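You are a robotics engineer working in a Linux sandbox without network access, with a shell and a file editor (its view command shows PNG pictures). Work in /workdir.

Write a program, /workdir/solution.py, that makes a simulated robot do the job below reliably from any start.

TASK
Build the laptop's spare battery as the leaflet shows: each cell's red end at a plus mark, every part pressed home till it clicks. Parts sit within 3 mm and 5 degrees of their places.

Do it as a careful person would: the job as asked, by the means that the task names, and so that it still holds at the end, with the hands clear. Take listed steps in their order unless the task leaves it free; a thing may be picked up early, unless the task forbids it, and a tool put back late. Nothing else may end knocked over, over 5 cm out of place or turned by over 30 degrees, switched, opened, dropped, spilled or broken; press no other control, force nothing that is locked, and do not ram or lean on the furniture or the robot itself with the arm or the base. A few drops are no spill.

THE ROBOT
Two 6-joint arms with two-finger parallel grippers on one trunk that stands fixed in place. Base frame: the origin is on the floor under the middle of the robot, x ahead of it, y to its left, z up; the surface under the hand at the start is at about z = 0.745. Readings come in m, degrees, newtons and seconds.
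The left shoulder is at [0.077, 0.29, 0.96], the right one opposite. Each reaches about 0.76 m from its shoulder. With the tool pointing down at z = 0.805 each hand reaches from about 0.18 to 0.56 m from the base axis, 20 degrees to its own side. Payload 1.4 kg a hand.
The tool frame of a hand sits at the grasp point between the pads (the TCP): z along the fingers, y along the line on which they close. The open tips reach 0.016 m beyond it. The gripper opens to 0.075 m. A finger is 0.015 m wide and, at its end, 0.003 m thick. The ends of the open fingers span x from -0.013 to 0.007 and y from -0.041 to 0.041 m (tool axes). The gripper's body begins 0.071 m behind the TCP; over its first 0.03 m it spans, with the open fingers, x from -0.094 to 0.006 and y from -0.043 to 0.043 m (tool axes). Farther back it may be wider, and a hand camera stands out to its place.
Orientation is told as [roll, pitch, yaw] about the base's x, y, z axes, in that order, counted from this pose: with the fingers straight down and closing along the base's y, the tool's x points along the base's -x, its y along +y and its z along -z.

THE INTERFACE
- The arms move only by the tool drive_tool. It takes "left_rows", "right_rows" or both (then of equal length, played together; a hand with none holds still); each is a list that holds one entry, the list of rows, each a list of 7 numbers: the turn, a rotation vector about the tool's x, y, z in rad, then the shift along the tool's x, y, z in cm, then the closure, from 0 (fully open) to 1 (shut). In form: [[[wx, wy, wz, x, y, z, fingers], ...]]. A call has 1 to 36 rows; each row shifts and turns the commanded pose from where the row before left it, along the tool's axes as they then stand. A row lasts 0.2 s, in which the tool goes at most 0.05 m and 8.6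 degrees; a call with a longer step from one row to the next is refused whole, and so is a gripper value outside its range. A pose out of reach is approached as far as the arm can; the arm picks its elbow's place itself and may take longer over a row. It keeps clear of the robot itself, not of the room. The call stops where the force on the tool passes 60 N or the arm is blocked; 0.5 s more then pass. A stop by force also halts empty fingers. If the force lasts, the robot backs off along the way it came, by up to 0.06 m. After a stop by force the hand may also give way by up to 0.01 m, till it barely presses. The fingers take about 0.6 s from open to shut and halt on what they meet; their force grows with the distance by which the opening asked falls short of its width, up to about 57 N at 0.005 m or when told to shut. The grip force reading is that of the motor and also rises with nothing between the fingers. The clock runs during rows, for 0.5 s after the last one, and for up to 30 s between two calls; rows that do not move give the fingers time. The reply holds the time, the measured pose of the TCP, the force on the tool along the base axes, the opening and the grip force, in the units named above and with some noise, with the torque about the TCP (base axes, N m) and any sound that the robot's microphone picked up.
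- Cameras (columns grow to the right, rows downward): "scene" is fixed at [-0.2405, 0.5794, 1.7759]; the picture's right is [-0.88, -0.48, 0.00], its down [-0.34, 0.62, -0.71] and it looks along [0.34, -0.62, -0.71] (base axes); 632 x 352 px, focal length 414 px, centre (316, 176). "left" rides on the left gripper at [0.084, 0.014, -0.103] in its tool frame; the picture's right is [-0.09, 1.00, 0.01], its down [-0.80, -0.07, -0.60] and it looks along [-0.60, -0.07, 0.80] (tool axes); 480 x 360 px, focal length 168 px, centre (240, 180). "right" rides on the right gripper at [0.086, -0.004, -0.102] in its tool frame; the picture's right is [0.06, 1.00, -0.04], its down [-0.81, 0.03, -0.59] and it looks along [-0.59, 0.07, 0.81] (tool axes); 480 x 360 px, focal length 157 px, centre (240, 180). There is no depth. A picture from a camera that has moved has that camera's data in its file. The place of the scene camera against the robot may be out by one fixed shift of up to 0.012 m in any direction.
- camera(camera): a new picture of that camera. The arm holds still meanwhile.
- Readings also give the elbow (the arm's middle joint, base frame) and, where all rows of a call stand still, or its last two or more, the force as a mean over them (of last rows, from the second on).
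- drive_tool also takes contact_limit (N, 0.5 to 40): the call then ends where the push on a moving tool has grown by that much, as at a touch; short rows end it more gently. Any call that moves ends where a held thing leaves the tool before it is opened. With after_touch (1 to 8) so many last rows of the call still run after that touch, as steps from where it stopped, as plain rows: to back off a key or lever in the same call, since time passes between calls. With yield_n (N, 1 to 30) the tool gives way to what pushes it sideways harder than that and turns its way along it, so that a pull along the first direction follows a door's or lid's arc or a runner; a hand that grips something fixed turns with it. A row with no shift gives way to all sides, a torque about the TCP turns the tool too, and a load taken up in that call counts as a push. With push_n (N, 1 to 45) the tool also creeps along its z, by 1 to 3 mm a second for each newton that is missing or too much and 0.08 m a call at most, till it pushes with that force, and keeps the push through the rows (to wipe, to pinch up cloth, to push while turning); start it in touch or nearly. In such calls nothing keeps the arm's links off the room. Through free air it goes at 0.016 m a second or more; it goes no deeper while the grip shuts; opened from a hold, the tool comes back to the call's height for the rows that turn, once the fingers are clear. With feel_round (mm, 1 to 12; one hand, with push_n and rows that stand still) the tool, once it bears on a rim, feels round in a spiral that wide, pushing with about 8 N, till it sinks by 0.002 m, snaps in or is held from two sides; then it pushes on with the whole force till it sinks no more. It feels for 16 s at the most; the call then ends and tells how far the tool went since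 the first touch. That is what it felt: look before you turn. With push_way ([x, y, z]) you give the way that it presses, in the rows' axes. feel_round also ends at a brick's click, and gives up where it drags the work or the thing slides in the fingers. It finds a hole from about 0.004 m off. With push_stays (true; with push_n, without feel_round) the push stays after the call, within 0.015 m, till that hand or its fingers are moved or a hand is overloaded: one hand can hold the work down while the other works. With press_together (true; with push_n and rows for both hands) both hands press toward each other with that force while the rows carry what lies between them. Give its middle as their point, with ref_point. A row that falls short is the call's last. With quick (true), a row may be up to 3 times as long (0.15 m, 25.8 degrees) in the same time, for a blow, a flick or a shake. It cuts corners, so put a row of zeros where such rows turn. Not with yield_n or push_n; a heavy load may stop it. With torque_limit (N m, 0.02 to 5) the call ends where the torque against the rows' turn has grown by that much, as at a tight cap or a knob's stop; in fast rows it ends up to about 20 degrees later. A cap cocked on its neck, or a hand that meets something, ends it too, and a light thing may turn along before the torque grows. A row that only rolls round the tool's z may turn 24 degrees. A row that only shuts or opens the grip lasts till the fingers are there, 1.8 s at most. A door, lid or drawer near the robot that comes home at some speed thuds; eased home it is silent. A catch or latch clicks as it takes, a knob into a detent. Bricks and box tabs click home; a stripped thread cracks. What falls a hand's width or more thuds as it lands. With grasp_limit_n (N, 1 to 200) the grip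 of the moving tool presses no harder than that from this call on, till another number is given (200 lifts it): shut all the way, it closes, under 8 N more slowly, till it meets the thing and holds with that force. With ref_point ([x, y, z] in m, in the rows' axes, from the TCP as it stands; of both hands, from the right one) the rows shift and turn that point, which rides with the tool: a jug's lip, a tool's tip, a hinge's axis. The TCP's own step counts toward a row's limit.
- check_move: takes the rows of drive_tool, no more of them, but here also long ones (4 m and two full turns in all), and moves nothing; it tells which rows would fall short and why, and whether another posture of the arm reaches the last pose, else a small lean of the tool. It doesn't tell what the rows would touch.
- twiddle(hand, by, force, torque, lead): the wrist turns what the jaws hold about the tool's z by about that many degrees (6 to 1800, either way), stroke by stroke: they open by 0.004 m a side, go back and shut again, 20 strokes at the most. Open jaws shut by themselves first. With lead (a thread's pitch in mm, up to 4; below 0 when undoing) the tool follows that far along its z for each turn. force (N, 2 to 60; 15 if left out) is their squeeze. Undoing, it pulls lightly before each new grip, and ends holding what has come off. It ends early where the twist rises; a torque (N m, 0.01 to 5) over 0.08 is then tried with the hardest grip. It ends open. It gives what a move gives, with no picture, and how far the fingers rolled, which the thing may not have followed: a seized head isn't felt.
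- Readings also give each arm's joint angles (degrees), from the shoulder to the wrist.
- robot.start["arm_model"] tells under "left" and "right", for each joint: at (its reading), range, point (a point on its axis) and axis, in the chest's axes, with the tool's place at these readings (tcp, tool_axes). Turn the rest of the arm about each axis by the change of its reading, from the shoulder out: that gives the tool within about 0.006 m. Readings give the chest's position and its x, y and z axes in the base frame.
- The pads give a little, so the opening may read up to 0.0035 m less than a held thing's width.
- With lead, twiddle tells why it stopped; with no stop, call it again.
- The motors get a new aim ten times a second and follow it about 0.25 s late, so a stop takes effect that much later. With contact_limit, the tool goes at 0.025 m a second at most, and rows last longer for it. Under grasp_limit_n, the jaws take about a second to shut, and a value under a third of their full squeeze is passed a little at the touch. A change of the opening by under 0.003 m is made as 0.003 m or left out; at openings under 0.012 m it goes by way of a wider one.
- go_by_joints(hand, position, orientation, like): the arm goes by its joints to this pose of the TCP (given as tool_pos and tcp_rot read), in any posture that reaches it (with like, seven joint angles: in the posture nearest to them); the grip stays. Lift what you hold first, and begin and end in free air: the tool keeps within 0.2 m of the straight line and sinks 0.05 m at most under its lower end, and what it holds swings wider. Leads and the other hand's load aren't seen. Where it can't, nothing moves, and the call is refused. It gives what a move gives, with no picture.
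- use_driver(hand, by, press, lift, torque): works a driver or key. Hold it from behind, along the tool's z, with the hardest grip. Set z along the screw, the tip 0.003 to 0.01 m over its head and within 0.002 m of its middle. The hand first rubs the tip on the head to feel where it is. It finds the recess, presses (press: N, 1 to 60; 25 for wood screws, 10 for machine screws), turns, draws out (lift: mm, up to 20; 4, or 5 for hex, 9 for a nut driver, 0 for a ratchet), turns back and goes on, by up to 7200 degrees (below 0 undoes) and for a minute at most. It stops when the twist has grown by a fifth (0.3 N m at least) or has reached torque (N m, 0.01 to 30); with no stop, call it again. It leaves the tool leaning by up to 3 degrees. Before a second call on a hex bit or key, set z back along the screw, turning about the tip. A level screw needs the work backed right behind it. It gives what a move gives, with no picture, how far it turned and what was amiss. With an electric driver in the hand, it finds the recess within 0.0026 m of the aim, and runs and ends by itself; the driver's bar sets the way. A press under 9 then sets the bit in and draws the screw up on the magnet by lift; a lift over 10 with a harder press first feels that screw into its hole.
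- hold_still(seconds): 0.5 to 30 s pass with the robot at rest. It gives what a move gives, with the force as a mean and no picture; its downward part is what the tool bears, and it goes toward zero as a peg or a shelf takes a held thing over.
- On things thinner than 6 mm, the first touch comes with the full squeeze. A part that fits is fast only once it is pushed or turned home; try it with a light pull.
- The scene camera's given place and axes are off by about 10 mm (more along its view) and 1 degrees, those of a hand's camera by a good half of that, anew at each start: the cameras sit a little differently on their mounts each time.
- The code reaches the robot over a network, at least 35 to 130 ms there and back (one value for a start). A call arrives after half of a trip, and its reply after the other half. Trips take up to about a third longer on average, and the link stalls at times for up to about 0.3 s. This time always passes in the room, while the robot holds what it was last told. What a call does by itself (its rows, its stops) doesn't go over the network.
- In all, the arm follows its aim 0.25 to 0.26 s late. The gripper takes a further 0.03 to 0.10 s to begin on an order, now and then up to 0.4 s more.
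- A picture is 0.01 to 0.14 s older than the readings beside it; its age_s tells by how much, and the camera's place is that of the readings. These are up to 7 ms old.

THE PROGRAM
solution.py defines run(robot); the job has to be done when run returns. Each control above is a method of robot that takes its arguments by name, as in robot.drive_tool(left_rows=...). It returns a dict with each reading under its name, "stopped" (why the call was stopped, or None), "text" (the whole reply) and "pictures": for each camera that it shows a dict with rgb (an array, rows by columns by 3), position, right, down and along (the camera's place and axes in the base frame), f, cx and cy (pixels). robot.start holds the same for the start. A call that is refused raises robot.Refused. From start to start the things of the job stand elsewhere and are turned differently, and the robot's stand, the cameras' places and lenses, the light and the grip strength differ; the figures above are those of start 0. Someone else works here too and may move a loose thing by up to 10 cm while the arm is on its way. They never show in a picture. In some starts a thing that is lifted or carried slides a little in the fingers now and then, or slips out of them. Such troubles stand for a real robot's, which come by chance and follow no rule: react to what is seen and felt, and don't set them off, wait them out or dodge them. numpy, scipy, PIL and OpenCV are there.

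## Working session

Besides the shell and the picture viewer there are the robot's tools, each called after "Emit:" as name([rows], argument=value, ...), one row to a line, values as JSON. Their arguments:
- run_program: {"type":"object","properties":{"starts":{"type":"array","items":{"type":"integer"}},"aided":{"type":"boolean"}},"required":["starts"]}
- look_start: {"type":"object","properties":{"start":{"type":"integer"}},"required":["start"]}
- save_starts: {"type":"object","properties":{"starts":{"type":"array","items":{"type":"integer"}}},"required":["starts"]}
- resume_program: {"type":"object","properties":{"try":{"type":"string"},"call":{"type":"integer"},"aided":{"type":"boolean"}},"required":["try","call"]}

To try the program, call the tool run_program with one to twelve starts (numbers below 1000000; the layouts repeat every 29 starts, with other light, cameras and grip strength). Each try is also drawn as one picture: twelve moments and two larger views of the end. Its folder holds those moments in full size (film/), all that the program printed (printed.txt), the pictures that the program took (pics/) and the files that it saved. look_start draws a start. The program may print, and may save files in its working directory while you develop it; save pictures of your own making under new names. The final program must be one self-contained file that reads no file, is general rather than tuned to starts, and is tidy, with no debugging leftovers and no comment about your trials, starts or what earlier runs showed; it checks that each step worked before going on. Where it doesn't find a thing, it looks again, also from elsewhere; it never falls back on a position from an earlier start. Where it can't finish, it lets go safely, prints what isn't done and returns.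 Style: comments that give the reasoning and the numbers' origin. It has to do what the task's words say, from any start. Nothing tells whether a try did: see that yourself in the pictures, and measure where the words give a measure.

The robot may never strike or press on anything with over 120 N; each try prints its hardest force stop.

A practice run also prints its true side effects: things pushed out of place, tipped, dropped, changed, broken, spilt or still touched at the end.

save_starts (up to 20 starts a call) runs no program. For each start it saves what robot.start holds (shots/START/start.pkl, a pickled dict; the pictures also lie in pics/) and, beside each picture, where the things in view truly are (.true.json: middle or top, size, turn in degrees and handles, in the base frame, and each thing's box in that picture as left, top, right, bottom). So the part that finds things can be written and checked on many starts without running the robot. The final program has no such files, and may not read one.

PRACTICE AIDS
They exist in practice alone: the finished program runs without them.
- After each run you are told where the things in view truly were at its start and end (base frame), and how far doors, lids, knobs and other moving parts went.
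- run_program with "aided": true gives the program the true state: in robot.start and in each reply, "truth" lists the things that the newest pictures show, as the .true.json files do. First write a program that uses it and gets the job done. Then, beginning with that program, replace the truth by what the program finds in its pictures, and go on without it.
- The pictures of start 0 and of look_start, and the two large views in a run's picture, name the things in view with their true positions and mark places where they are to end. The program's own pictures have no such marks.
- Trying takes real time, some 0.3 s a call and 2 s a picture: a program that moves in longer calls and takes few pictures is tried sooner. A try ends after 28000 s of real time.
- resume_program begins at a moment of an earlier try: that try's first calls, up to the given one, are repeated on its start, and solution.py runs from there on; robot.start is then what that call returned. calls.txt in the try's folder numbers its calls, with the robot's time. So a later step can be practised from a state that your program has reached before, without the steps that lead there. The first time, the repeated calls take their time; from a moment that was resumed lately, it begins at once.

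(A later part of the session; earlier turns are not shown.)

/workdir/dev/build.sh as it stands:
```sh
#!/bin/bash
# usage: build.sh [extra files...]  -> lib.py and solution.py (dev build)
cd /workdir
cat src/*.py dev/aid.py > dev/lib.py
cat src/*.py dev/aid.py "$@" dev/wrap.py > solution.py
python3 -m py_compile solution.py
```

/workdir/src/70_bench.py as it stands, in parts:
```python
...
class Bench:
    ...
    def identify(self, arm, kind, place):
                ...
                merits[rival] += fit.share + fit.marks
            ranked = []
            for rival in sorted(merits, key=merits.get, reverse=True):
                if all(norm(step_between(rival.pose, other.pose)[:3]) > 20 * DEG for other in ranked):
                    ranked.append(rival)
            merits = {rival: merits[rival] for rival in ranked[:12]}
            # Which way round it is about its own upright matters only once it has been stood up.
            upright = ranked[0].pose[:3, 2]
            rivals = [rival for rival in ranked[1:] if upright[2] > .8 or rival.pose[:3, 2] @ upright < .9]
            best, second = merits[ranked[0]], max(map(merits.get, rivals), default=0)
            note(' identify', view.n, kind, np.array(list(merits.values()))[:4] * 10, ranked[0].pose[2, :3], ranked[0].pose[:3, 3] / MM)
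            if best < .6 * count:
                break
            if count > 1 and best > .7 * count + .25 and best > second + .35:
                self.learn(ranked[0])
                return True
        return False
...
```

```bash
cd /workdir && sed -n 1,235p src/80_job.py
```

```text
# ---------------------------------------------------------------- the job

STEEPEST = 37  # degrees of tilt at which the gripper's body or its camera comes down to the tips' level
REGRIP = 7  # the cost of a stop on the board: as much as a tilt of 40 degrees

# Grips on each kind: the part's axis along which the fingers close, its width there, the height of the
# point between the pads and how far the tips reach beyond it (mm), and the tilts to choose from.  Only
# the first grip leaves the fingers room in the shell; the others serve for turning a part over.
SLIGHT_TILTS, ALL_TILTS = range(-30, 31, 10), np.arange(-15, 16) * 11.4
GRIPS = {'cell': [(Y, 18.2, 0, 2.5, SLIGHT_TILTS)], 'lid': [(Y, 55.3, 1, 4, SLIGHT_TILTS)],
         'guard board': [(Y, 19.6, 2.5, 2.5, ALL_TILTS[9:-9]), (X, 12, 3, 2.5, SLIGHT_TILTS),
                         (Y, 40, -6.5, 4, ALL_TILTS[abs(ALL_TILTS) > 70])],
         'connector': [(Y, 22, 2.5, 1.5, ALL_TILTS), (X, 14.3, 2.5, 1.5, ALL_TILTS)]}
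# Heights over its seat (mm) at which each kind rests on the shell's rim and on its catch, and the
# degrees by which it is dipped lengthwise and crosswise.  The lid goes round the rim, not into it.
POCKETS = {'cell': (13.5, 6, (7, 0, 0)), 'guard board': (5.3, 1, (12, 5, 0)),
           'connector': (8.5, 6, (0, 10, 0)), 'lid': (5.7, 1, (-1, -4, 0))}
CATCH = {kind: catch for kind, (_, catch, _) in POCKETS.items()}


class Grip:
    def __init__(self, arm, axis, width, middle, depth, tilt, fits_shell=True):
        self.arm, self.width, self.fits_shell = arm, width, fits_shell
        upright = frame(np.c_[np.cross(Z, axis), axis, -Z], middle)
        self.tool = upright @ turn(tilt * DEG * Y) @ shift((depth - TIP) * Z)  # in the part's frame

    def tool_at(self, pose, roll=0):
        """The tool's pose on a part at that pose, with the hand leaning sideways by `roll` degrees."""
        return turned(pose, roll * DEG * np.cross((pose @ self.tool)[:3, 1], -Z)) @ self.tool


class Tuck:
    """A way into a pocket: one corner is dipped in and drawn against the walls, which lines the part up."""

    def __init__(self, thing, seat, way, roll):
        rim, self.catch, dips = POCKETS[thing.kind]
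        drops = np.abs(dips) * DEG * thing.shape.high / MM
        self.clear = rim + drops.sum()  # the low corner is level with the rim
        self.dipped = self.clear - min(4.5, *2 * drops[drops > 0])  # no deeper than with a high edge on the rim
        self.seat, self.way = seat, np.array(way)
        self.roll = turn((roll * X + 2.5 * Y * (thing.kind == 'connector')) * DEG)  # its foot has to miss the sill
        self.lean, self.foot = np.cross(Z, self.way * dips) * DEG, Z * thing.shape.low[2]

    def pose(self, height, along=0, leaning=1):
        """The part's pose in the shell's frame: `height` mm over its seat and `along` mm beyond the walls."""
        foot = shift((self.way * along + Z * height) * MM + self.foot)
        return self.seat @ foot @ turn(self.lean * leaning) @ shift(-self.foot) @ self.roll


def tilt_of(tool):
    """Degrees by which the tool is pitched from the vertical about the line on which it closes."""
    return np.arctan2(tool[2, 0], -tool[2, 2]) / DEG


def release_pose(thing, spot, hold):
    """The tool's pose for setting a thing down, and by how many degrees the thing has to tip over from there."""
    tool = spot @ inverse(hold)
    excess = tilt_of(tool) - np.clip(tilt_of(tool), 2 - STEEPEST, STEEPEST - 2)
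    pose = turned(spot, -excess * DEG * tool[:3, 1])
    lowest = [carry(each, thing.shape.points)[:, 2].min() for each in (spot, pose)]
    return shift(Z * (lowest[0] - lowest[1])) @ pose @ inverse(hold), abs(excess)


class Job(Bench):

    def seats(self):
        """The kinds and their seats in the shell, in the leaflet's order."""
        seats = [('cell', (x, y, 11.5), way) for (x, y), way in zip(cell_bays(), self.plus_ends)]
        seats += [('guard board', (95.8, 0, 13), 1), ('connector', (115.2, 0, 11.2), 1), ('lid', (0, 0, 14), 1)]
        return [(kind, frame(np.diag([way, way, 1]), np.multiply(at, self.unit))) for kind, at, way in seats]

    # ---- planning

    def grips(self, thing):
        return [Grip(arm, axis * way, width * self.unit, height * self.unit * Z, depth * self.unit, tilt, number == 0)
                for number, (axis, width, height, depth, tilts) in enumerate(GRIPS[thing.kind])
                for arm, way, tilt in itertools.product(self.arms, (1, -1), tilts)]

    def clearance(self, thing, tool, opening):
        """Millimetres from the hand to the nearest other thing."""
        points = carry(tool, hand_points(opening))
        return min((shape.distance(carry(inverse(pose), points)) / MM for shape, pose in self.others(thing)
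                    if apart(pose, tool) < shape.high[0] + .16), default=99)

    def effort(self, thing, grip, tool):
        """The cost of having the tool there: upright, well within reach and with room round the fingers is best."""
        if abs(tilt_of(tool)) > STEEPEST or abs(tool[2, 1]) > .4:
            return np.inf
        opening = grip.width + 14 * MM
        if any(self.room(grip.arm, raised(tool, height), opening) < 0 for height in (0, 50)):
            return np.inf
        clear = self.clearance(thing, tool, grip.width + 4 * MM)
        if clear < -1:
            return np.inf
        cramped = 1 / (clear + 2) + 1 / grip.arm.model.margin(tool) + 3 / (grip.arm.body_gap(tool, opening) + 1)
        return (tilt_of(tool) / 15)**2 + 10 * abs(tool[2, 1]) + 10 * cramped

    def best_roll(self, thing, grip):
        """(cost, roll) of picking, with the least sideways lean that works."""
        costs = ((self.effort(thing, grip, grip.tool_at(thing.pose, roll)), roll) for roll in (0, 10, -10, 20, -20))
        return next((item for item in costs if item[0] < np.inf), (np.inf, 0))

    def free_places(self, thing):
        """Places for setting a thing down, on the bare strip of the board between the jig and the robot."""
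        places = [np.r_[carry(self.jig, (x, y, 0))[:2], self.board]
                  for y in (-.105, -.14) for x in (0, .08, -.07, .16, .24)]
        taken = self.others(thing) + [(thing.shape, spot) for spot in self.blocked]
        gaps = [min(shape.distance(carry(inverse(pose), [place + 10 * MM * Z])) for shape, pose in taken)
                for place in places]
        return [place for place, gap in zip(places, gaps) if gap > min(.055, max(gaps) - MM)]

    def spots(self, thing, up):
        for place, yaw in itertools.product(self.free_places(thing)[:5], range(0, 360, 30)):
            spot = thing.resting(up, place, heading(self.jig[:3, 0]) + yaw * DEG)
            points = carry(spot, thing.shape.points[::5])
            if all(shape.distance(carry(inverse(pose), points)) > 12 * MM for shape, pose in self.others(thing)):
                yield spot

    def release_effort(self, thing, grip, spot):
        most = {'guard board': 36, 'connector': 24}.get(thing.kind, 0)  # they fall back from 54 and 39 degrees
        if abs(tilt_of(spot @ grip.tool)) > STEEPEST - 2 + most:
            return np.inf
        tool, tipping = release_pose(thing, spot, inverse(grip.tool))
        return self.effort(thing, grip, tool) + tipping / 10

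    def best_tuck(self, thing, grip, seat):
        """(cost, the tucks that work).  The shell's connector end is open, so parts are drawn against the other."""
        if not grip.fits_shell:
            return np.inf, []
        ways = {'cell': (X, -X), 'lid': (X + Y, X - Y)}.get(thing.kind, (Y - X, -X - Y))
        for roll in (0, 10, -10) if thing.kind == 'cell' else (0,):
            costs = {}
            for tuck in (Tuck(thing, seat, way, roll) for way in ways):
                tools = [self.shell.pose @ tuck.pose(tuck.catch, 0, leaning) @ grip.tool for leaning in (0, 1)]
                costs[tuck] = .75 * sum(self.effort(thing, grip, tool) for tool in tools)
            if min(costs.values()) < np.inf:
                break
        return min(costs.values()), [tuck for tuck in sorted(costs, key=costs.get) if costs[tuck] < np.inf]

    def plan(self, thing, seat):
        """The first move of the cheapest way to the seat: (grip, roll in picking, tuck, spot on the board or None).

        A thing goes by way of the board when it has to be turned over, turned round or handed on.
        """
        grips = self.grips(thing)
        picks, rolls = zip(*[self.best_roll(thing, grip) for grip in grips])
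        puts, tucks = zip(*[self.best_tuck(thing, grip, seat) for grip in grips])
        picks = picks + 2 * np.bincount(self.failed_grips, minlength=len(grips))
        onward = np.array(puts)  # the cost of all that follows each grip
        if min(picks + onward) > min(picks) + min(puts) + REGRIP:
            ups = [up for n, up in enumerate(UPS[thing.kind]) if n < 2 or up @ thing.pose[2, :3] > .9]
            spots = [spot for up in ups for spot in self.spots(thing, up)]
            downs = np.array([[self.release_effort(thing, grip, spot) for spot in spots] for grip in grips])
            again = np.array([[self.effort(thing, grip, spot @ grip.tool) for spot in spots] for grip in grips])
            for _ in range(3):
                by_spot = downs + REGRIP + (again + onward[:, None]).min(0)
                onward = np.minimum(puts, by_spot.min(1, initial=np.inf))
        best = self.last_grip = np.argmin(picks + onward)
        note('PLAN', thing.kind, picks[best], onward[best], grips[best].arm.side, grips[best].tool[:3, 1], tilt_of(grips[best].tool_at(thing.pose)), rolls[best], onward[best] < puts[best])
        if picks[best] + onward[best] == np.inf:
            raise Trouble(f'no hand can take the {thing.kind} where it lies')
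        spot = spots[by_spot[best].argmin()] if onward[best] < puts[best] else None
        return grips[best], rolls[best], tucks[best], spot

    def handiest(self, things, seat):
        """Of several like things, the one that goes into the seat most easily."""
        grips = self.grips(things[0])
        puts = [self.best_tuck(things[0], grip, seat)[0] for grip in grips]
        return min(things, key=lambda thing: min(self.best_roll(thing, grip)[0] + min(put, 50) for grip, put in zip(grips, puts)))

    # ---- handling

    def confirm(self, view, thing, degrees=.3, millimetres=.6):
        """Like watch, but a thing that has gone is forgotten, so that it will be searched for."""
        if not self.watch(view, thing, degrees, millimetres) and not self.watch(view, thing, 4, 5):
            self.forget(thing)
            raise Trouble(f'the {thing.kind} is not where it was')

    def forget(self, thing):
        self.things.remove(thing)
        self.lost = thing

    def watch_held(self, arm):
        """Measure how the thing sits in the fingers: as before, unless a slide or a swing explains it much better."""
        view, thing = arm.look(), arm.held
        swing = 7 if thing.kind in ('cell', 'lid') else 3  # short parts offer little lever for that
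        merits = {}
        for degrees, millimetres, handicap in ((.2, .2, 0), (.5, (1, .5, 4), .15), ((1, swing, 1), (3, .5, 3), .3)):
            fit = self.match(view, thing, thing.cov + doubt(thing.pose, degrees, millimetres, view.tool))
            merits[fit] = fit.share - handicap
        fit = max(merits, key=merits.get)
        note(' held', view.n, *[each.share for each in merits], list(merits).index(fit), step_between(thing.pose, fit.pose) / U)
        if fit.share > .45:  # glare can hide most of the outline
            thing.pose, thing.cov, arm.hold = fit.pose, fit.cov, inverse(view.tool) @ fit.pose
        return view

    def pick(self, thing, grip, roll):
        """Take the thing up.  If it sticks in the shell and that comes along, lower both again and say no."""
        arm = grip.arm
        slack = next((slack for slack in (14, 9) if self.clearance(thing, grip.tool_at(thing.pose, roll), grip.width + slack * MM) > 2), 5)
        arm.set_opening(grip.width + slack * MM)
        self.travel(arm, raised(grip.tool_at(thing.pose, roll), 50))
        self.confirm(arm.look(), thing, (.5, .5, 3), (3, 3, 1))
        arm.descend(grip.tool_at(thing.pose, roll), (30, 20))
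        self.confirm(arm.look(), thing)
        note('  z', (thing.pose[2, 3] - self.board) / self.unit)
        goal = grip.tool_at(thing.pose, roll)
        arm.descend(goal, (12,))
        arm.settle(raised(goal, 12), slack / 6)
        arm.descend(goal, (5, 1))
        arm.settle(goal, 1.5)
        for _ in range(3):
            arm.set_opening(0, grasp_limit_n=40)
            note(' grip', arm.opening / MM, grip.width / MM, step_between(goal, arm.pose) / U)
            if arm.opening < grip.width + 1.5 * MM:
                break
            arm.set_opening(grip.width + slack * MM)  # the tips met a rail beside the thing: try a little higher
            arm.creep_up(1.5)
        if not -3.5 * MM < arm.opening - grip.width < 1.5 * MM:  # the pads give by up to 3.5 mm
            arm.set_opening(grip.width + slack * MM)
            self.forget(thing)
            raise Trouble(f'the fingers did not close on the {thing.kind}')
        # The pads centre the thing and square it; along them it stays as it lay.
        miss = step_between(arm.pose, goal) * (0, 1, 0, 1, 0, 1)
        arm.held, arm.grip, arm.hold = thing, grip, stepped(np.eye(4), miss) @ inverse(grip.tool)
        thing.cov = doubt(arm.hold, (.7, 2, .7), (1.5, .6, .6))
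        if self.shell.shape.distance(carry(inverse(self.shell.pose) @ thing.pose, thing.shape.points)) < 2 * MM:
            arm.withdraw(14)
            if not self.watch(arm.look(), self.shell, (.2, .2, 1), (3, 3, .5)) and thing.kind != 'lid':
                arm.lower(goal)
                return False
        arm.withdraw(45)
        self.watch_held(arm)
        return True
```

```bash
cd /workdir && sed -n 236,460p src/80_job.py; cat dev/aid.py dev/wrap.py
```

```text
    def release(self, arm, slack):
        thing = arm.held
        thing.pose, arm.held = arm.pose @ arm.hold, None
        thing.cov = doubt(thing.pose, 2, 1.5)
        arm.push(2)  # any pull could undo a catch
        arm.set_opening(arm.grip.width + slack * MM)
        arm.withdraw(22, Z - arm.pose[2, 1] * arm.pose[:3, 1])  # along the pads, so that they hook nothing

    def set_down(self, arm, spot):
        thing = arm.held
        tool, tipping = release_pose(thing, spot, arm.hold)
        self.travel(arm, raised(tool, 25))
        arm.descend(tool, (10, 4, 1))
        arm.settle(tool, 3)
        if arm.pose[2, 3] > tool[2, 3] + 9 * MM:  # the lowest part stands 13 mm high
            self.blocked.append(spot)
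            raise Trouble(f'something is in the way of the {thing.kind}')
        self.release(arm, 12)
        thing.pose, thing.cov = spot, doubt(spot, (.5, .5, 4), (4, 4, 1))
        if tipping:  # see how it has come to lie
            self.forget(thing)

    def find_seat(self, view, millimetres):
        """Follow the shell, which slides about in its jig but keeps its height."""
        shell = self.shell
        shell.cov = shell.cov + doubt(shell.pose, (.2, .2, millimetres / 3), (millimetres, millimetres, .5))
        if not self.watch(view, shell, 0, 0) and not self.watch(view, shell, 2, 5):
            self.lost = shell
            raise Trouble('the shell is not where it was')

    def tuck_in(self, arm, tuck, beyond):
        """One try at laying the held thing into its pocket.  Gives the height (mm) over its seat at which it rests."""
        def goal(*place):
            return self.shell.pose @ tuck.pose(*place) @ inverse(arm.hold)

        def offset():
            return step_between(self.shell.pose @ tuck.seat, arm.pose @ arm.hold)

        covers = arm.held.kind == 'lid'  # from right above, the lid hides the shell
        above = goal(tuck.clear + 23, -3)
        self.travel(arm, shift(-.075 * covers * self.shell.pose[:3, 1]) @ above)
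        self.find_seat(self.watch_held(arm), 2.5)
        if covers:
            arm.line(above)
        arm.descend(goal(tuck.clear, -3), (16, 10))
        view = self.watch_held(arm)
        if not covers:
            self.find_seat(view, .6)
        arm.settle(goal(tuck.clear + 5, -3), .8)
        note('  over', tuck.way, offset() / U, tell(self, arm.held, tuck.seat))
        arm.descend(goal(tuck.dipped, -3), (6, 3, 0, -1))
        note('  dip', tuck.dipped, offset()[3:] / MM, arm.force, tell(self, arm.held, tuck.seat))
        for _ in range(5):
            arm.steer(goal(tuck.dipped + 1, beyond), 2.5)
        note('  drawn', offset()[3:] / MM, arm.force, tell(self, arm.held, tuck.seat))
        arm.lower(goal(tuck.catch, beyond, arm.held.kind != 'cell'))  # a slanting cell is too long for its bay
        note('  low', offset()[3:] / MM, arm.force, tell(self, arm.held, tuck.seat))
        arm.level(goal(0, 0, 0))
        self.bear_down(arm, 5)
        note('  level', offset() / U, arm.force, tell(self, arm.held, tuck.seat))
        return offset()[5] / MM

    def insert(self, arm, tucks):
        """Lay the held thing into its pocket, drawing it farther, and to the other side, at each new try."""
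        beyond = 2.5 if arm.held.kind == 'cell' else 3.5
        for attempt, tuck in zip(range(6), itertools.cycle(tucks)):
            if self.tuck_in(arm, tuck, beyond + attempt / 2) < tuck.catch + 2.5 + attempt / 2 or self.clicked():
                return
        raise Trouble(f'the {arm.held.kind} did not go into its pocket')

    def bear_down(self, arm, newtons):
        """The connector's pocket has only a low sill at the front, so the grip keeps it against the back wall."""
        back = min(6, .5 * newtons) if arm.held and arm.held.kind == 'connector' else 0
        arm.push(newtons, -back * self.shell.pose[:3, 0])

    def push_home(self, arm, most):
        for newtons in range(12, most + 1, 10):
            if not self.clicked():
                self.bear_down(arm, newtons)
                note('  push', newtons, arm.force, tell(self, *self.now))

    def push_and_release(self, arm, tuck):
        thing = arm.held
        try:
            if thing.kind != 'cell':  # the fingertips beside a cell would meet the walls first
                self.push_home(arm, 42)
                if not self.clicked():  # the soft wrist bends under the push: ease off and set it straight
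                    self.bear_down(arm, 4)
                    arm.level(self.shell.pose @ tuck.pose(0) @ inverse(arm.hold))
                    self.push_home(arm, 52)
        finally:  # once pushed, the thing may stick, so it is never pulled back
            self.release(arm, 5)
            thing.pose = self.shell.pose @ tuck.pose(tuck.catch)

    def lies_in(self, thing, seat):
        """Whether the thing lies the right way round in its pocket, if not yet home."""
        local = inverse(self.shell.pose @ seat) @ thing.pose
        note('  lies', thing.kind, step_between(np.eye(4), local) / U, tell(self, thing, seat)) if norm(local[:3, 3]) < .03 else 0
        return (local[0, 0] > np.cos(9 * DEG) and (thing.kind == 'cell' or local[2, 2] > np.cos(9 * DEG))
                and norm(local[:2, 3]) < 3 * MM and local[2, 3] < (CATCH[thing.kind] + 4) * MM)

    def press(self, thing, seat):
        """Press on the thing's top with the fingertips, harder and harder, till it clicks."""
        def cost(grip):
            tool = raised(grip.tool_at(self.shell.pose @ seat), catch)
            detour = norm(step_between(grip.arm.pose, tool)[:3]) / 2 + grip.arm.parked
            return self.effort(thing, grip, tool) + abs(tilt_of(tool)) / 2 + detour

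        width, catch = {'cell': 6, 'lid': 30}.get(thing.kind, 9) * MM, CATCH[thing.kind]
        grip = min((Grip(arm, way * Y, width, thing.shape.high[2] * Z, 0, tilt)
                    for arm, way, tilt in itertools.product(self.arms, (1, -1), range(-30, 31, 10))), key=cost)
        arm = grip.arm
        self.travel(arm, raised(grip.tool_at(self.shell.pose @ seat), 30))
        for most in (22, 32, 32, 52, 52) if thing.kind == 'cell' else (52, 52):
            view = arm.look()
            if thing.kind != 'lid':
                self.find_seat(view, 2.5)
            self.confirm(view, thing, 3, 2)
            if not self.lies_in(thing, seat):
                raise Trouble(f'the {thing.kind} lies askew')
            # A thing that has tipped wedges under a press on its middle, but comes free under one on its high end.
            slope = (inverse(self.shell.pose) @ thing.pose)[2, 0]
            spot = X * np.sign(slope) * (abs(slope) * thing.shape.high[0] > 2 * MM) * .6 * thing.shape.high
            goal = grip.tool_at(self.shell.pose @ seat @ shift(spot))
            arm.set_opening(width)
            arm.descend(goal, (catch + 12, catch + 6))
            arm.settle(raised(goal, catch + 4), 1)
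            arm.lower(raised(goal, catch))
            note('  touch', spot[0] / MM, step_between(goal, arm.pose) / U, tell(self, thing, seat))
            self.push_home(arm, most)
            arm.withdraw(30)
            if self.clicked():
                return
            arm.set_opening(.035)
        raise Trouble(f'the {thing.kind} did not click home')

    def clicked(self):
        return sum(arm.clicks for arm in self.arms) > 0

    def put_away(self, arm):
        """Set down what the hand holds, wherever that is easiest."""
        thing = arm.held
        if thing and arm.opening < arm.grip.width - 5 * MM:
            thing.pose, arm.held = arm.pose @ arm.hold, None
            self.forget(thing)
        elif thing:
            spots = [spot for up in UPS[thing.kind] for spot in self.spots(thing, up)]
            self.set_down(arm, min(spots, key=lambda spot: self.release_effort(thing, arm.grip, spot)))

    def advance(self, kind, seat):
        """One move toward having a part of that kind in the seat."""
        for arm in self.arms:
            self.put_away(arm)
        if self.lost:
            lost, self.lost = self.lost, None
            self.search(lost.kind, lost.pose[:3, 3])
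        if not self.loose(kind):
            self.search(kind)
        thing = self.handiest(self.lying_at(kind, seat) or self.loose(kind), seat)
        grip, roll, tucks, spot = self.plan(thing, seat)
        self.now = thing, seat  # note(
        if self.pick(thing, grip, roll):
            if spot is not None:
                return self.set_down(grip.arm, spot)
            self.insert(grip.arm, tucks)
        self.push_and_release(grip.arm, Tuck(thing, seat, 0 * X, 0))
        if not self.clicked():
            self.press(thing, seat)

    def lying_at(self, kind, seat):
        return [thing for thing in self.loose(kind) if apart(thing.pose, self.shell.pose @ seat) < .04]

    def install(self, kind, seat):
        for arm in self.arms:
            arm.clicks = 0
        failures, self.failed_grips, self.last_grip = [], [], 0
        for _ in range(10):
            try:
                self.advance(kind, seat)
            except Trouble as trouble:
                note('TROUBLE', ROBOT.n, trouble)
                failures.append(str(trouble))
                self.failed_grips.append(self.last_grip)
                if len(failures) > 3: raise  # note(
            if self.clicked():
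                break
        else:
            raise Trouble('; '.join(dict.fromkeys(failures)))
        for arm in self.arms:
            if arm.held:
                self.release(arm, 5)
        self.things = [thing for thing in self.things if thing not in self.lying_at(kind, seat)]
        self.seated.append((Thing(kind, self.shape_of(kind), seat), seat))
        self.shell.shape = self.shape_of('shell')
        for arm in self.arms:
            if not arm.parked and kind != 'lid':  # with the hand empty, the view of the shell is at its best
                arm.set_opening(.04)
                self.watch(arm.look(), self.shell, (.3, .3, 1), (2.5, 2.5, .7))

    def build(self):
        for kind, seat in self.seats()[len(self.seated):]:
            note('=====', kind, checkpoint(self))
            self.install(kind, seat)

    def clear_hands(self):
        for arm in sorted(self.arms, key=lambda arm: arm.held is None):
            for step in (self.put_away, self.put_away, self.park):
                with contextlib.suppress(Trouble):
                    step(arm)


def run(robot):
    job = Job(robot)
    try:
        job.survey()
        job.build()
        print('The battery is built: every part has clicked home.')
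    except Trouble as trouble:
        print(f'Stopped: {trouble}.  Not fitted:', ', '.join(kind for kind, _ in job.seats()[len(job.seated):]))
    job.clear_hands()


# ======== aided helpers
import pickle
NAMES = {'battery cell': 'cell', 'guard board': 'guard board', 'battery connector': 'connector', 'battery lid': 'lid', 'battery shell': 'shell'}
U = np.repeat([DEG, MM], 3)
ROBOT = None
def note(*a):
    print(*[np.array2string(x.round(1) + 0., separator=' ') if isinstance(x, np.ndarray) else round(float(x), 2) if isinstance(x, (float, np.floating)) else x for x in a])
def true_of(kind, near):
    T = [t for t in ROBOT.last.get('truth', []) if NAMES.get(t['name']) == kind]
    return min(T, key=lambda t: norm(np.array(t['centre']) - near[:3, 3])) if T else None
def tell(job, thing, local):
    sh = ROBOT and true_of('shell', job.shell.pose)
    if not sh: return ''
    W = shift(np.array(sh['centre']) - Z * 8.75 * job.unit) @ turn(sh['yaw'] * DEG * Z) @ local
    t = true_of(thing.kind, W)
    if not t: return ''
    return 'TRUE %s yaw %d tilt %d sh %d %d' % ((carry(inverse(W), t['centre']) / MM).round(1), t['yaw'] - sh['yaw'], t['tilt'], sh['centre'][2] * 1000, sh['tilt'])
class _P(pickle.Pickler):
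    def persistent_id(s, o):
        if o is ROBOT and o is not None: return 'ROBOT'
        return o.__name__ if isinstance(o, type) and globals().get(o.__name__) is o else None
class _UP(pickle.Unpickler):
    def persistent_load(s, n): return globals()[n]
JOB = None
def checkpoint(job):
    global JOB; JOB = job
    s = job.calibration.sightings
    if job.seated: job.calibration.sightings = []
    _P(open('state%d.pkl' % ROBOT.n, 'wb')).dump(job)
    job.calibration.sightings = s
    return 'call %d t %d' % (ROBOT.n, ROBOT.last.get('time', 0))
def restore(f): return _UP(open(f, 'rb') if isinstance(f, str) else f).load()


# ======== development wrapper
import pickle, time, traceback, builtins
np.set_printoptions(suppress=True, linewidth=200)
_LOG = []
_show = builtins.print
def print(*a, **k): _show(*a, **k, file=open('log.txt', 'a'))
class _Proxy:
    def __init__(s, r): s.r = r; s.start = r.start; s.Refused = r.Refused; s.n = 0; s.last = r.start; _LOG.append(('start', {}, r.start))
    def __getattr__(s, name):
        def call(**k):
            r = getattr(s.r, name)(**k); s.n += 1; _LOG.append((name, k, r)); s.last = r
            ex = [l for l in r['text'].split('\n') if l and not l.startswith(('left_', 'right_', 'time', 'chest', 'stops so far')) and 'allow a turn' not in l]
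            if ex and name != 'camera': print('   [%d]' % s.n, ex)
            return r
        return call
_look = Arm.look
def _look2(s):
    v = _look(s); v.n = s.robot.n; _LOG.append(('view', dict(n=v.n, side=s.side, joints=v.joints, play=v.play, opening=s.opening, errors=s.model.errors.copy()), None)); return v
Arm.look = _look2
_fit = Fit.__init__
def _fit2(s, view, shape, guess, cov, others=(), *a, **k):
    _fit(s, view, shape, guess, cov, others, *a, **k)
    _LOG.append(('fit', dict(n=getattr(view, 'n', -1), size=(shape.high - shape.low) / shape.scale, scale=shape.scale, guess=guess, cov=cov, pose=s.pose, share=s.share, camera=view.camera, tool=view.tool, others=[((o.high - o.low) / o.scale, p) for o, p in others]), None))
Fit.__init__ = _fit2
_run = globals().get('experiment', run)
def run(robot):
    global ROBOT
    t = time.process_time(); ROBOT = _Proxy(robot)
    try: _run(ROBOT)
    except Exception: print('\n'.join(l for l in traceback.format_exc().split('\n') if '^^' not in l)[-600:]); _show(traceback.format_exc()[-120:])
    finally: pickle.dump(_LOG, open('log.pkl', 'wb')); print('cpu', round(time.process_time() - t), JOB and checkpoint(JOB))
```

```bash
cd /workdir && dev/build.sh && wc -l solution.py && ls runs | tail -5
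```

```text
1649 solution.py
033_start6
033_start7
033_start8
033_start9
034_start7
```

Emit:
run_program(starts=[2,5,6,7,8,9,13,14], aided=true)

```text
start 2: the program ran to its end; ended at 118 s after 65 calls; force stops 0; side effects: none; picture: runs/035_start2/film.png
truly, at the start (base frame, m): battery cell middle [0.288, 0.258, 0.775], turned -83.0 degrees; battery cell middle [0.387, 0.266, 0.775], turned -81.0 degrees; battery cell middle [0.476, 0.164, 0.775], turned -80.0 degrees; battery cell middle [0.346, 0.109, 0.775], turned 97.0 degrees; battery cell middle [0.376, 0.151, 0.775], turned -85.0 degrees; battery cell middle [0.52, 0.175, 0.775], turned 98.0 degrees; guard board middle [0.266, -0.407, 0.763], turned -145.0 degrees; battery connector middle [0.348, -0.292, 0.773], turned -34.0 degrees; battery lid middle [0.483, -0.359, 0.775], turned 175.0 degrees; teal battery work board middle [0.41, -0.061, 0.762], turned -85.0 degrees; battery shell middle [0.446, -0.057, 0.778], turned -85.0 degrees
truly, at the end (base frame, m): battery cell middle [0.288, 0.258, 0.775], turned -83.0 degrees; battery cell middle [0.387, 0.266, 0.775], turned -81.0 degrees; battery cell middle [0.476, 0.164, 0.775], turned -80.0 degrees; battery cell middle [0.346, 0.109, 0.775], turned 97.0 degrees; battery cell middle [0.376, 0.151, 0.775], turned -85.0 degrees; battery cell middle [0.52, 0.175, 0.775], turned 98.0 degrees; guard board middle [0.266, -0.407, 0.763], turned -145.0 degrees; battery connector middle [0.348, -0.292, 0.773], turned -34.0 degrees; battery lid middle [0.483, -0.359, 0.775], turned 175.0 degrees; teal battery work board middle [0.41, -0.061, 0.762], turned -85.0 degrees; battery shell middle [0.446, -0.057, 0.778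], turned -85.0 degrees; water bottle middle [-0.11, 0.572, 0.966], turned 38.0 degrees; parcel tray middle [0.643, -0.231, 0.63], turned -114.0 degrees
       ~~~^^^^^^^^^^^^^^^^^^^^^^^^^^^^^^^^^^^^
TypeError: '<' not supported between instances of 'float' and 'NoneType'

start 5: the program ran to its end; ended at 133 s after 76 calls; force stops 0; side effects: none; picture: runs/035_start5/film.png
truly, at the start (base frame, m): battery cell middle [0.252, 0.303, 0.765], turned -155.0 degrees; battery cell middle [0.348, 0.308, 0.765], turned -160.0 degrees; battery cell middle [0.479, 0.265, 0.765], turned -177.0 degrees; battery cell middle [0.278, 0.145, 0.766], turned 87.0 degrees; battery cell middle [0.366, 0.194, 0.765], turned 73.0 degrees; battery cell middle [0.491, 0.208, 0.765], turned 7.0 degrees; battery connector middle [0.23, -0.33, 0.764], turned 0.0 degrees; battery lid middle [0.421, -0.411, 0.766], turned 96.0 degrees; battery shell middle [0.375, -0.079, 0.765], turned -93.0 degrees; teal battery work board middle [0.337, -0.077, 0.754], turned -93.0 degrees; battery leaflet middle [0.694, -0.056, 0.879], turned -97.0 degrees
truly, at the end (base frame, m): battery cell middle [0.252, 0.303, 0.765], turned -155.0 degrees; battery cell middle [0.348, 0.308, 0.765], turned -160.0 degrees; battery cell middle [0.479, 0.265, 0.765], turned -177.0 degrees; battery cell middle [0.278, 0.145, 0.766], turned 87.0 degrees; battery cell middle [0.366, 0.194, 0.765], turned 73.0 degrees; battery cell middle [0.491, 0.208, 0.765], turned 7.0 degrees; guard board middle [0.253, -0.441, 0.764], turned 130.0 degrees; battery lid middle [0.421, -0.411, 0.766], turned 96.0 degrees; battery shell middle [0.375, -0.079, 0.765], turned -93.0 degrees; teal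 battery work board middle [0.337, -0.077, 0.754], turned -93.0 degrees
       ~~~^^^^^^^^^^^^^^^^^^^^^^^^^^^^^^^^^^^^
TypeError: '<' not supported between instances of 'float' and 'NoneType'

start 6: the program ran to its end; ended at 134 s after 75 calls; force stops 0; side effects: none; picture: runs/035_start6/film.png
truly, at the start (base frame, m): battery cell middle [0.25, 0.338, 0.771], turned 51.0 degrees; battery cell middle [0.328, 0.275, 0.771], turned 89.0 degrees; battery cell middle [0.415, 0.346, 0.771], turned 171.0 degrees; battery cell middle [0.267, 0.187, 0.771], turned -91.0 degrees; battery cell middle [0.327, 0.201, 0.771], turned 88.0 degrees; battery cell middle [0.424, 0.151, 0.771], turned -92.0 degrees; guard board middle [0.249, -0.358, 0.769], turned 147.0 degrees; battery connector middle [0.217, -0.32, 0.769], turned 111.0 degrees; battery lid middle [0.385, -0.273, 0.771], turned -41.0 degrees; teal battery work board middle [0.338, -0.037, 0.759], turned -91.0 degrees; battery shell middle [0.377, -0.037, 0.77], turned -91.0 degrees; battery leaflet middle [0.678, -0.056, 0.884], turned -95.0 degrees
truly, at the end (base frame, m): battery cell middle [0.25, 0.338, 0.771], turned 51.0 degrees; battery cell middle [0.328, 0.275, 0.771], turned 89.0 degrees; battery cell middle [0.415, 0.346, 0.771], turned 171.0 degrees; battery cell middle [0.267, 0.187, 0.771], turned -91.0 degrees; battery cell middle [0.327, 0.201, 0.771], turned 88.0 degrees; battery cell middle [0.424, 0.151, 0.771], turned -92.0 degrees; guard board middle [0.249, -0.358, 0.769], turned 147.0 degrees; battery connector middle [0.217, -0.32, 0.769], turned 111.0 degrees; battery lid middle [0.385, -0.273, 0.771], turned -41.0 degrees; battery shell middle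 [0.377, -0.037, 0.77], turned -91.0 degrees; teal battery work board middle [0.338, -0.037, 0.759], turned -91.0 degrees
       ~~~^^^^^^^^^^^^^^^^^^^^^^^^^^^^^^^^^^^^
TypeError: '<' not supported between instances of 'float' and 'NoneType'

start 7: the program ran to its end; ended at 127 s after 65 calls; force stops 0; side effects: none; picture: runs/035_start7/film.png
truly, at the start (base frame, m): battery cell middle [0.263, 0.19, 0.768], turned -92.0 degrees; battery cell middle [0.323, 0.188, 0.768], turned 88.0 degrees; battery cell middle [0.429, 0.243, 0.768], turned 43.0 degrees; battery cell middle [0.28, 0.067, 0.768], turned -104.0 degrees; battery cell middle [0.32, 0.103, 0.768], turned 88.0 degrees; battery cell middle [0.465, 0.11, 0.768], turned 45.0 degrees; battery connector middle [0.228, -0.38, 0.767], turned 125.0 degrees; battery lid middle [0.384, -0.425, 0.769], turned -9.0 degrees; battery shell middle [0.369, -0.113, 0.768], turned -92.0 degrees; teal battery work board middle [0.329, -0.112, 0.756], turned -92.0 degrees; battery leaflet middle [0.668, -0.218, 0.881], turned -83.0 degrees; hinge pack middle [0.525, -0.38, 0.63], turned -47.0 degrees; socket pack middle [0.584, -0.318, 0.631], turned -44.0 degrees
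truly, at the end (base frame, m): battery cell middle [0.263, 0.19, 0.768], turned -92.0 degrees; battery cell middle [0.323, 0.188, 0.768], turned 88.0 degrees; battery cell middle [0.429, 0.243, 0.768], turned 43.0 degrees; battery cell middle [0.28, 0.067, 0.768], turned -104.0 degrees; battery cell middle [0.32, 0.103, 0.768], turned 88.0 degrees; battery cell middle [0.465, 0.11, 0.768], turned 45.0 degrees; guard board middle [0.18, -0.415, 0.767], turned 3.0 degrees; battery connector middle [0.228, -0.38, 0.767], turned 125.0 degrees; battery lid middle [0.384, -0.425, 0.769], turned -9.0 degrees; teal battery work board middle [0.329, -0.112, 0.756], turned -92.0 degrees; battery shell middle [0.369, -0.113, 0.768], turned -92.0 degrees; hinge pack middle [0.525, -0.38, 0.63], turned -47.0 degrees; socket pack middle [0.584, -0.318, 0.631], turned -44.0 degrees; parcel tray middle [0.584, -0.318, 0.624], turned -44.0 degrees; water bottle middle [-0.114, 0.564, 0.96], turned 31.0 degrees
       ~~~^^^^^^^^^^^^^^^^^^^^^^^^^^^^^^^^^^^^
TypeError: '<' not supported between instances of 'float' and 'NoneType'

start 8: the program ran to its end; ended at 124 s after 63 calls; force stops 0; side effects: none; picture: runs/035_start8/film.png
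truly, at the start (base frame, m): battery cell middle [0.305, 0.292, 0.763], turned 123.0 degrees; battery cell middle [0.42, 0.317, 0.763], turned -91.0 degrees; battery cell middle [0.532, 0.254, 0.763], turned 6.0 degrees; battery cell middle [0.305, 0.172, 0.763], turned 91.0 degrees; battery cell middle [0.386, 0.237, 0.766], turned -17.0 degrees; battery cell middle [0.526, 0.201, 0.763], turned 100.0 degrees; guard board middle [0.319, -0.292, 0.761], turned -141.0 degrees; battery connector middle [0.394, -0.208, 0.761], turned 84.0 degrees; battery lid middle [0.543, -0.316, 0.763], turned -96.0 degrees; teal battery work board middle [0.428, 0.016, 0.751], turned -91.0 degrees; battery shell middle [0.465, 0.015, 0.762], turned -91.0 degrees
truly, at the end (base frame, m): battery cell middle [0.305, 0.292, 0.763], turned 123.0 degrees; battery cell middle [0.42, 0.317, 0.763], turned -91.0 degrees; battery cell middle [0.532, 0.254, 0.763], turned 6.0 degrees; battery cell middle [0.305, 0.172, 0.763], turned 91.0 degrees; battery cell middle [0.386, 0.237, 0.766], turned -17.0 degrees; battery cell middle [0.526, 0.201, 0.763], turned 100.0 degrees; guard board middle [0.319, -0.292, 0.761], turned -141.0 degrees; battery connector middle [0.394, -0.208, 0.761], turned 84.0 degrees; battery lid middle [0.543, -0.316, 0.763], turned -96.0 degrees; teal battery work board middle [0.428, 0.016, 0.751], turned -91.0 degrees; battery shell middle [0.465, 0.015, 0.762], turned -91.0 degrees; parcel tray middle [0.684, -0.233, 0.618], turned -115.0 degrees; water bottle middle [-0.018, 0.718, 0.955], turned 48.0 degrees
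       ~~~^^^^^^^^^^^^^^^^^^^^^^^^^^^^^^^^^^^^
TypeError: '<' not supported between instances of 'float' and 'NoneType'

start 9: the program ran to its end; ended at 122 s after 66 calls; force stops 0; side effects: none; picture: runs/035_start9/film.png
truly, at the start (base frame, m): battery cell middle [0.327, 0.248, 0.764], turned 86.0 degrees; battery cell middle [0.384, 0.244, 0.764], turned -94.0 degrees; battery cell middle [0.488, 0.244, 0.764], turned 141.0 degrees; battery cell middle [0.345, 0.17, 0.764], turned -87.0 degrees; battery cell middle [0.378, 0.157, 0.764], turned -94.0 degrees; battery cell middle [0.497, 0.088, 0.764], turned -8.0 degrees; guard board middle [0.446, -0.289, 0.762], turned -22.0 degrees; battery connector middle [0.211, -0.358, 0.762], turned 166.0 degrees; battery lid middle [0.459, -0.409, 0.764], turned -24.0 degrees; battery shell middle [0.416, -0.068, 0.767], turned -94.0 degrees; teal battery work board middle [0.379, -0.064, 0.751], turned -94.0 degrees; battery leaflet middle [0.722, -0.11, 0.877], turned -96.0 degrees
truly, at the end (base frame, m): battery cell middle [0.327, 0.248, 0.764], turned 86.0 degrees; battery cell middle [0.384, 0.244, 0.764], turned -94.0 degrees; battery cell middle [0.488, 0.244, 0.764], turned 141.0 degrees; battery cell middle [0.345, 0.17, 0.764], turned -87.0 degrees; battery cell middle [0.378, 0.157, 0.764], turned -94.0 degrees; battery cell middle [0.497, 0.088, 0.764], turned -8.0 degrees; guard board middle [0.446, -0.289, 0.762], turned -22.0 degrees; battery lid middle [0.459, -0.409, 0.764], turned -24.0 degrees; battery shell middle [0.416, -0.068, 0.767], turned -94.0 degrees; teal battery work board middle [0.379, -0.064, 0.751], turned -94.0 degrees; battery leaflet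 middle [0.722, -0.11, 0.877], turned -96.0 degrees
       ~~~^^^^^^^^^^^^^^^^^^^^^^^^^^^^^^^^^^^^
TypeError: '<' not supported between instances of 'float' and 'NoneType'

start 13: the program ran to its end; ended at 126 s after 69 calls; force stops 0; side effects: none; picture: runs/035_start13/film.png
truly, at the start (base frame, m): battery cell middle [0.258, 0.26, 0.756], turned -155.0 degrees; battery cell middle [0.381, 0.297, 0.756], turned 48.0 degrees; battery cell middle [0.479, 0.168, 0.756], turned -148.0 degrees; battery cell middle [0.238, 0.132, 0.756], turned 134.0 degrees; battery cell middle [0.357, 0.144, 0.756], turned -97.0 degrees; battery cell middle [0.414, 0.083, 0.756], turned 64.0 degrees; guard board middle [0.336, -0.295, 0.754], turned -14.0 degrees; battery lid middle [0.456, -0.335, 0.756], turned -138.0 degrees; battery shell middle [0.383, -0.078, 0.756], turned -97.0 degrees; teal battery work board middle [0.346, -0.074, 0.744], turned -97.0 degrees; battery leaflet middle [0.698, -0.01, 0.869], turned -109.0 degrees
truly, at the end (base frame, m): battery cell middle [0.258, 0.26, 0.756], turned -155.0 degrees; battery cell middle [0.381, 0.297, 0.756], turned 48.0 degrees; battery cell middle [0.479, 0.168, 0.756], turned -148.0 degrees; battery cell middle [0.238, 0.132, 0.756], turned 134.0 degrees; battery cell middle [0.357, 0.144, 0.756], turned -97.0 degrees; battery cell middle [0.414, 0.083, 0.756], turned 64.0 degrees; guard board middle [0.336, -0.295, 0.754], turned -14.0 degrees; battery lid middle [0.456, -0.335, 0.756], turned -138.0 degrees; battery shell middle [0.383, -0.078, 0.756], turned -97.0 degrees; teal battery work board middle [0.346, -0.074, 0.744], turned -97.0 degrees; battery leaflet middle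 [0.698, -0.01, 0.869], turned -109.0 degrees
       ~~~^^^^^^^^^^^^^^^^^^^^^^^^^^^^^^^^^^^^
TypeError: '<' not supported between instances of 'float' and 'NoneType'

start 14: the program ran to its end; ended at 123 s after 63 calls; force stops 0; side effects: none; picture: runs/035_start14/film.png
truly, at the start (base frame, m): battery cell middle [0.377, 0.263, 0.774], turned 6.0 degrees; battery cell middle [0.368, 0.192, 0.774], turned -98.0 degrees; battery cell middle [0.534, 0.191, 0.774], turned 75.0 degrees; battery cell middle [0.326, 0.101, 0.774], turned 85.0 degrees; battery cell middle [0.359, 0.102, 0.774], turned 88.0 degrees; battery cell middle [0.501, 0.073, 0.774], turned -157.0 degrees; guard board middle [0.312, -0.448, 0.772], turned 72.0 degrees; battery lid middle [0.422, -0.417, 0.774], turned 53.0 degrees; battery shell middle [0.413, -0.131, 0.774], turned -95.0 degrees; teal battery work board middle [0.376, -0.127, 0.762], turned -95.0 degrees; water bottle middle [0.028, 0.6, 0.966], turned -40.0 degrees; battery leaflet middle [0.717, -0.185, 0.887], turned -97.0 degrees
truly, at the end (base frame, m): battery cell middle [0.377, 0.263, 0.774], turned 6.0 degrees; battery cell middle [0.368, 0.192, 0.774], turned -98.0 degrees; battery cell middle [0.534, 0.191, 0.774], turned 75.0 degrees; battery cell middle [0.326, 0.101, 0.774], turned 85.0 degrees; battery cell middle [0.359, 0.102, 0.774], turned 88.0 degrees; battery cell middle [0.501, 0.073, 0.774], turned -157.0 degrees; guard board middle [0.312, -0.448, 0.772], turned 72.0 degrees; battery connector middle [0.234, -0.34, 0.772], turned 14.0 degrees; battery lid middle [0.422, -0.417, 0.774], turned 53.0 degrees; parcel tray middle [0.558, -0.439, 0.629], turned -104.0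 degrees; water bottle middle [0.028, 0.6, 0.966], turned -40.0 degrees; battery shell middle [0.413, -0.131, 0.774], turned -95.0 degrees; teal battery work board middle [0.376, -0.127, 0.762], turned -95.0 degrees
       ~~~^^^^^^^^^^^^^^^^^^^^^^^^^^^^^^^^^^^^
TypeError: '<' not supported between instances of 'float' and 'NoneType'
```

```bash
cd /workdir && tail -12 runs/035_start2/log.txt
```

```text
    job.survey()
  File "solution.py", line 1125, in survey
    self.search(kind)
  File "solution.py", line 1059, in search
    if any(self.identify(arm, kind, place) for place in self.places(view, kind)[:2]):
  File "solution.py", line 1059, in <genexpr>
    if any(self.identify(arm, kind, place) for place in self.places(view, kind)[:2]):
  File "solution.py", line 1035, in identify
    best, second = merits[ranked[0]], max(map(merits.get, rivals), default=0)
TypeError: '<' not supported between instances of 'float' and 'NoneType'

cpu 32 None
```

```bash
cd /workdir && sed -i 's/rivals = \[rival for rival in ranked\[1:\] if/rivals = [rival for rival in ranked[1:12] if/' src/70_bench.py && dev/build.sh && grep -n "ranked\[1:12\]" solution.py && python3 -m pyflakes solution.py 2>&1 | head
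```

```text
1034:            rivals = [rival for rival in ranked[1:12] if upright[2] > .8 or rival.pose[:3, 2] @ upright < .9]
python3.13: No module named pyflakes
```

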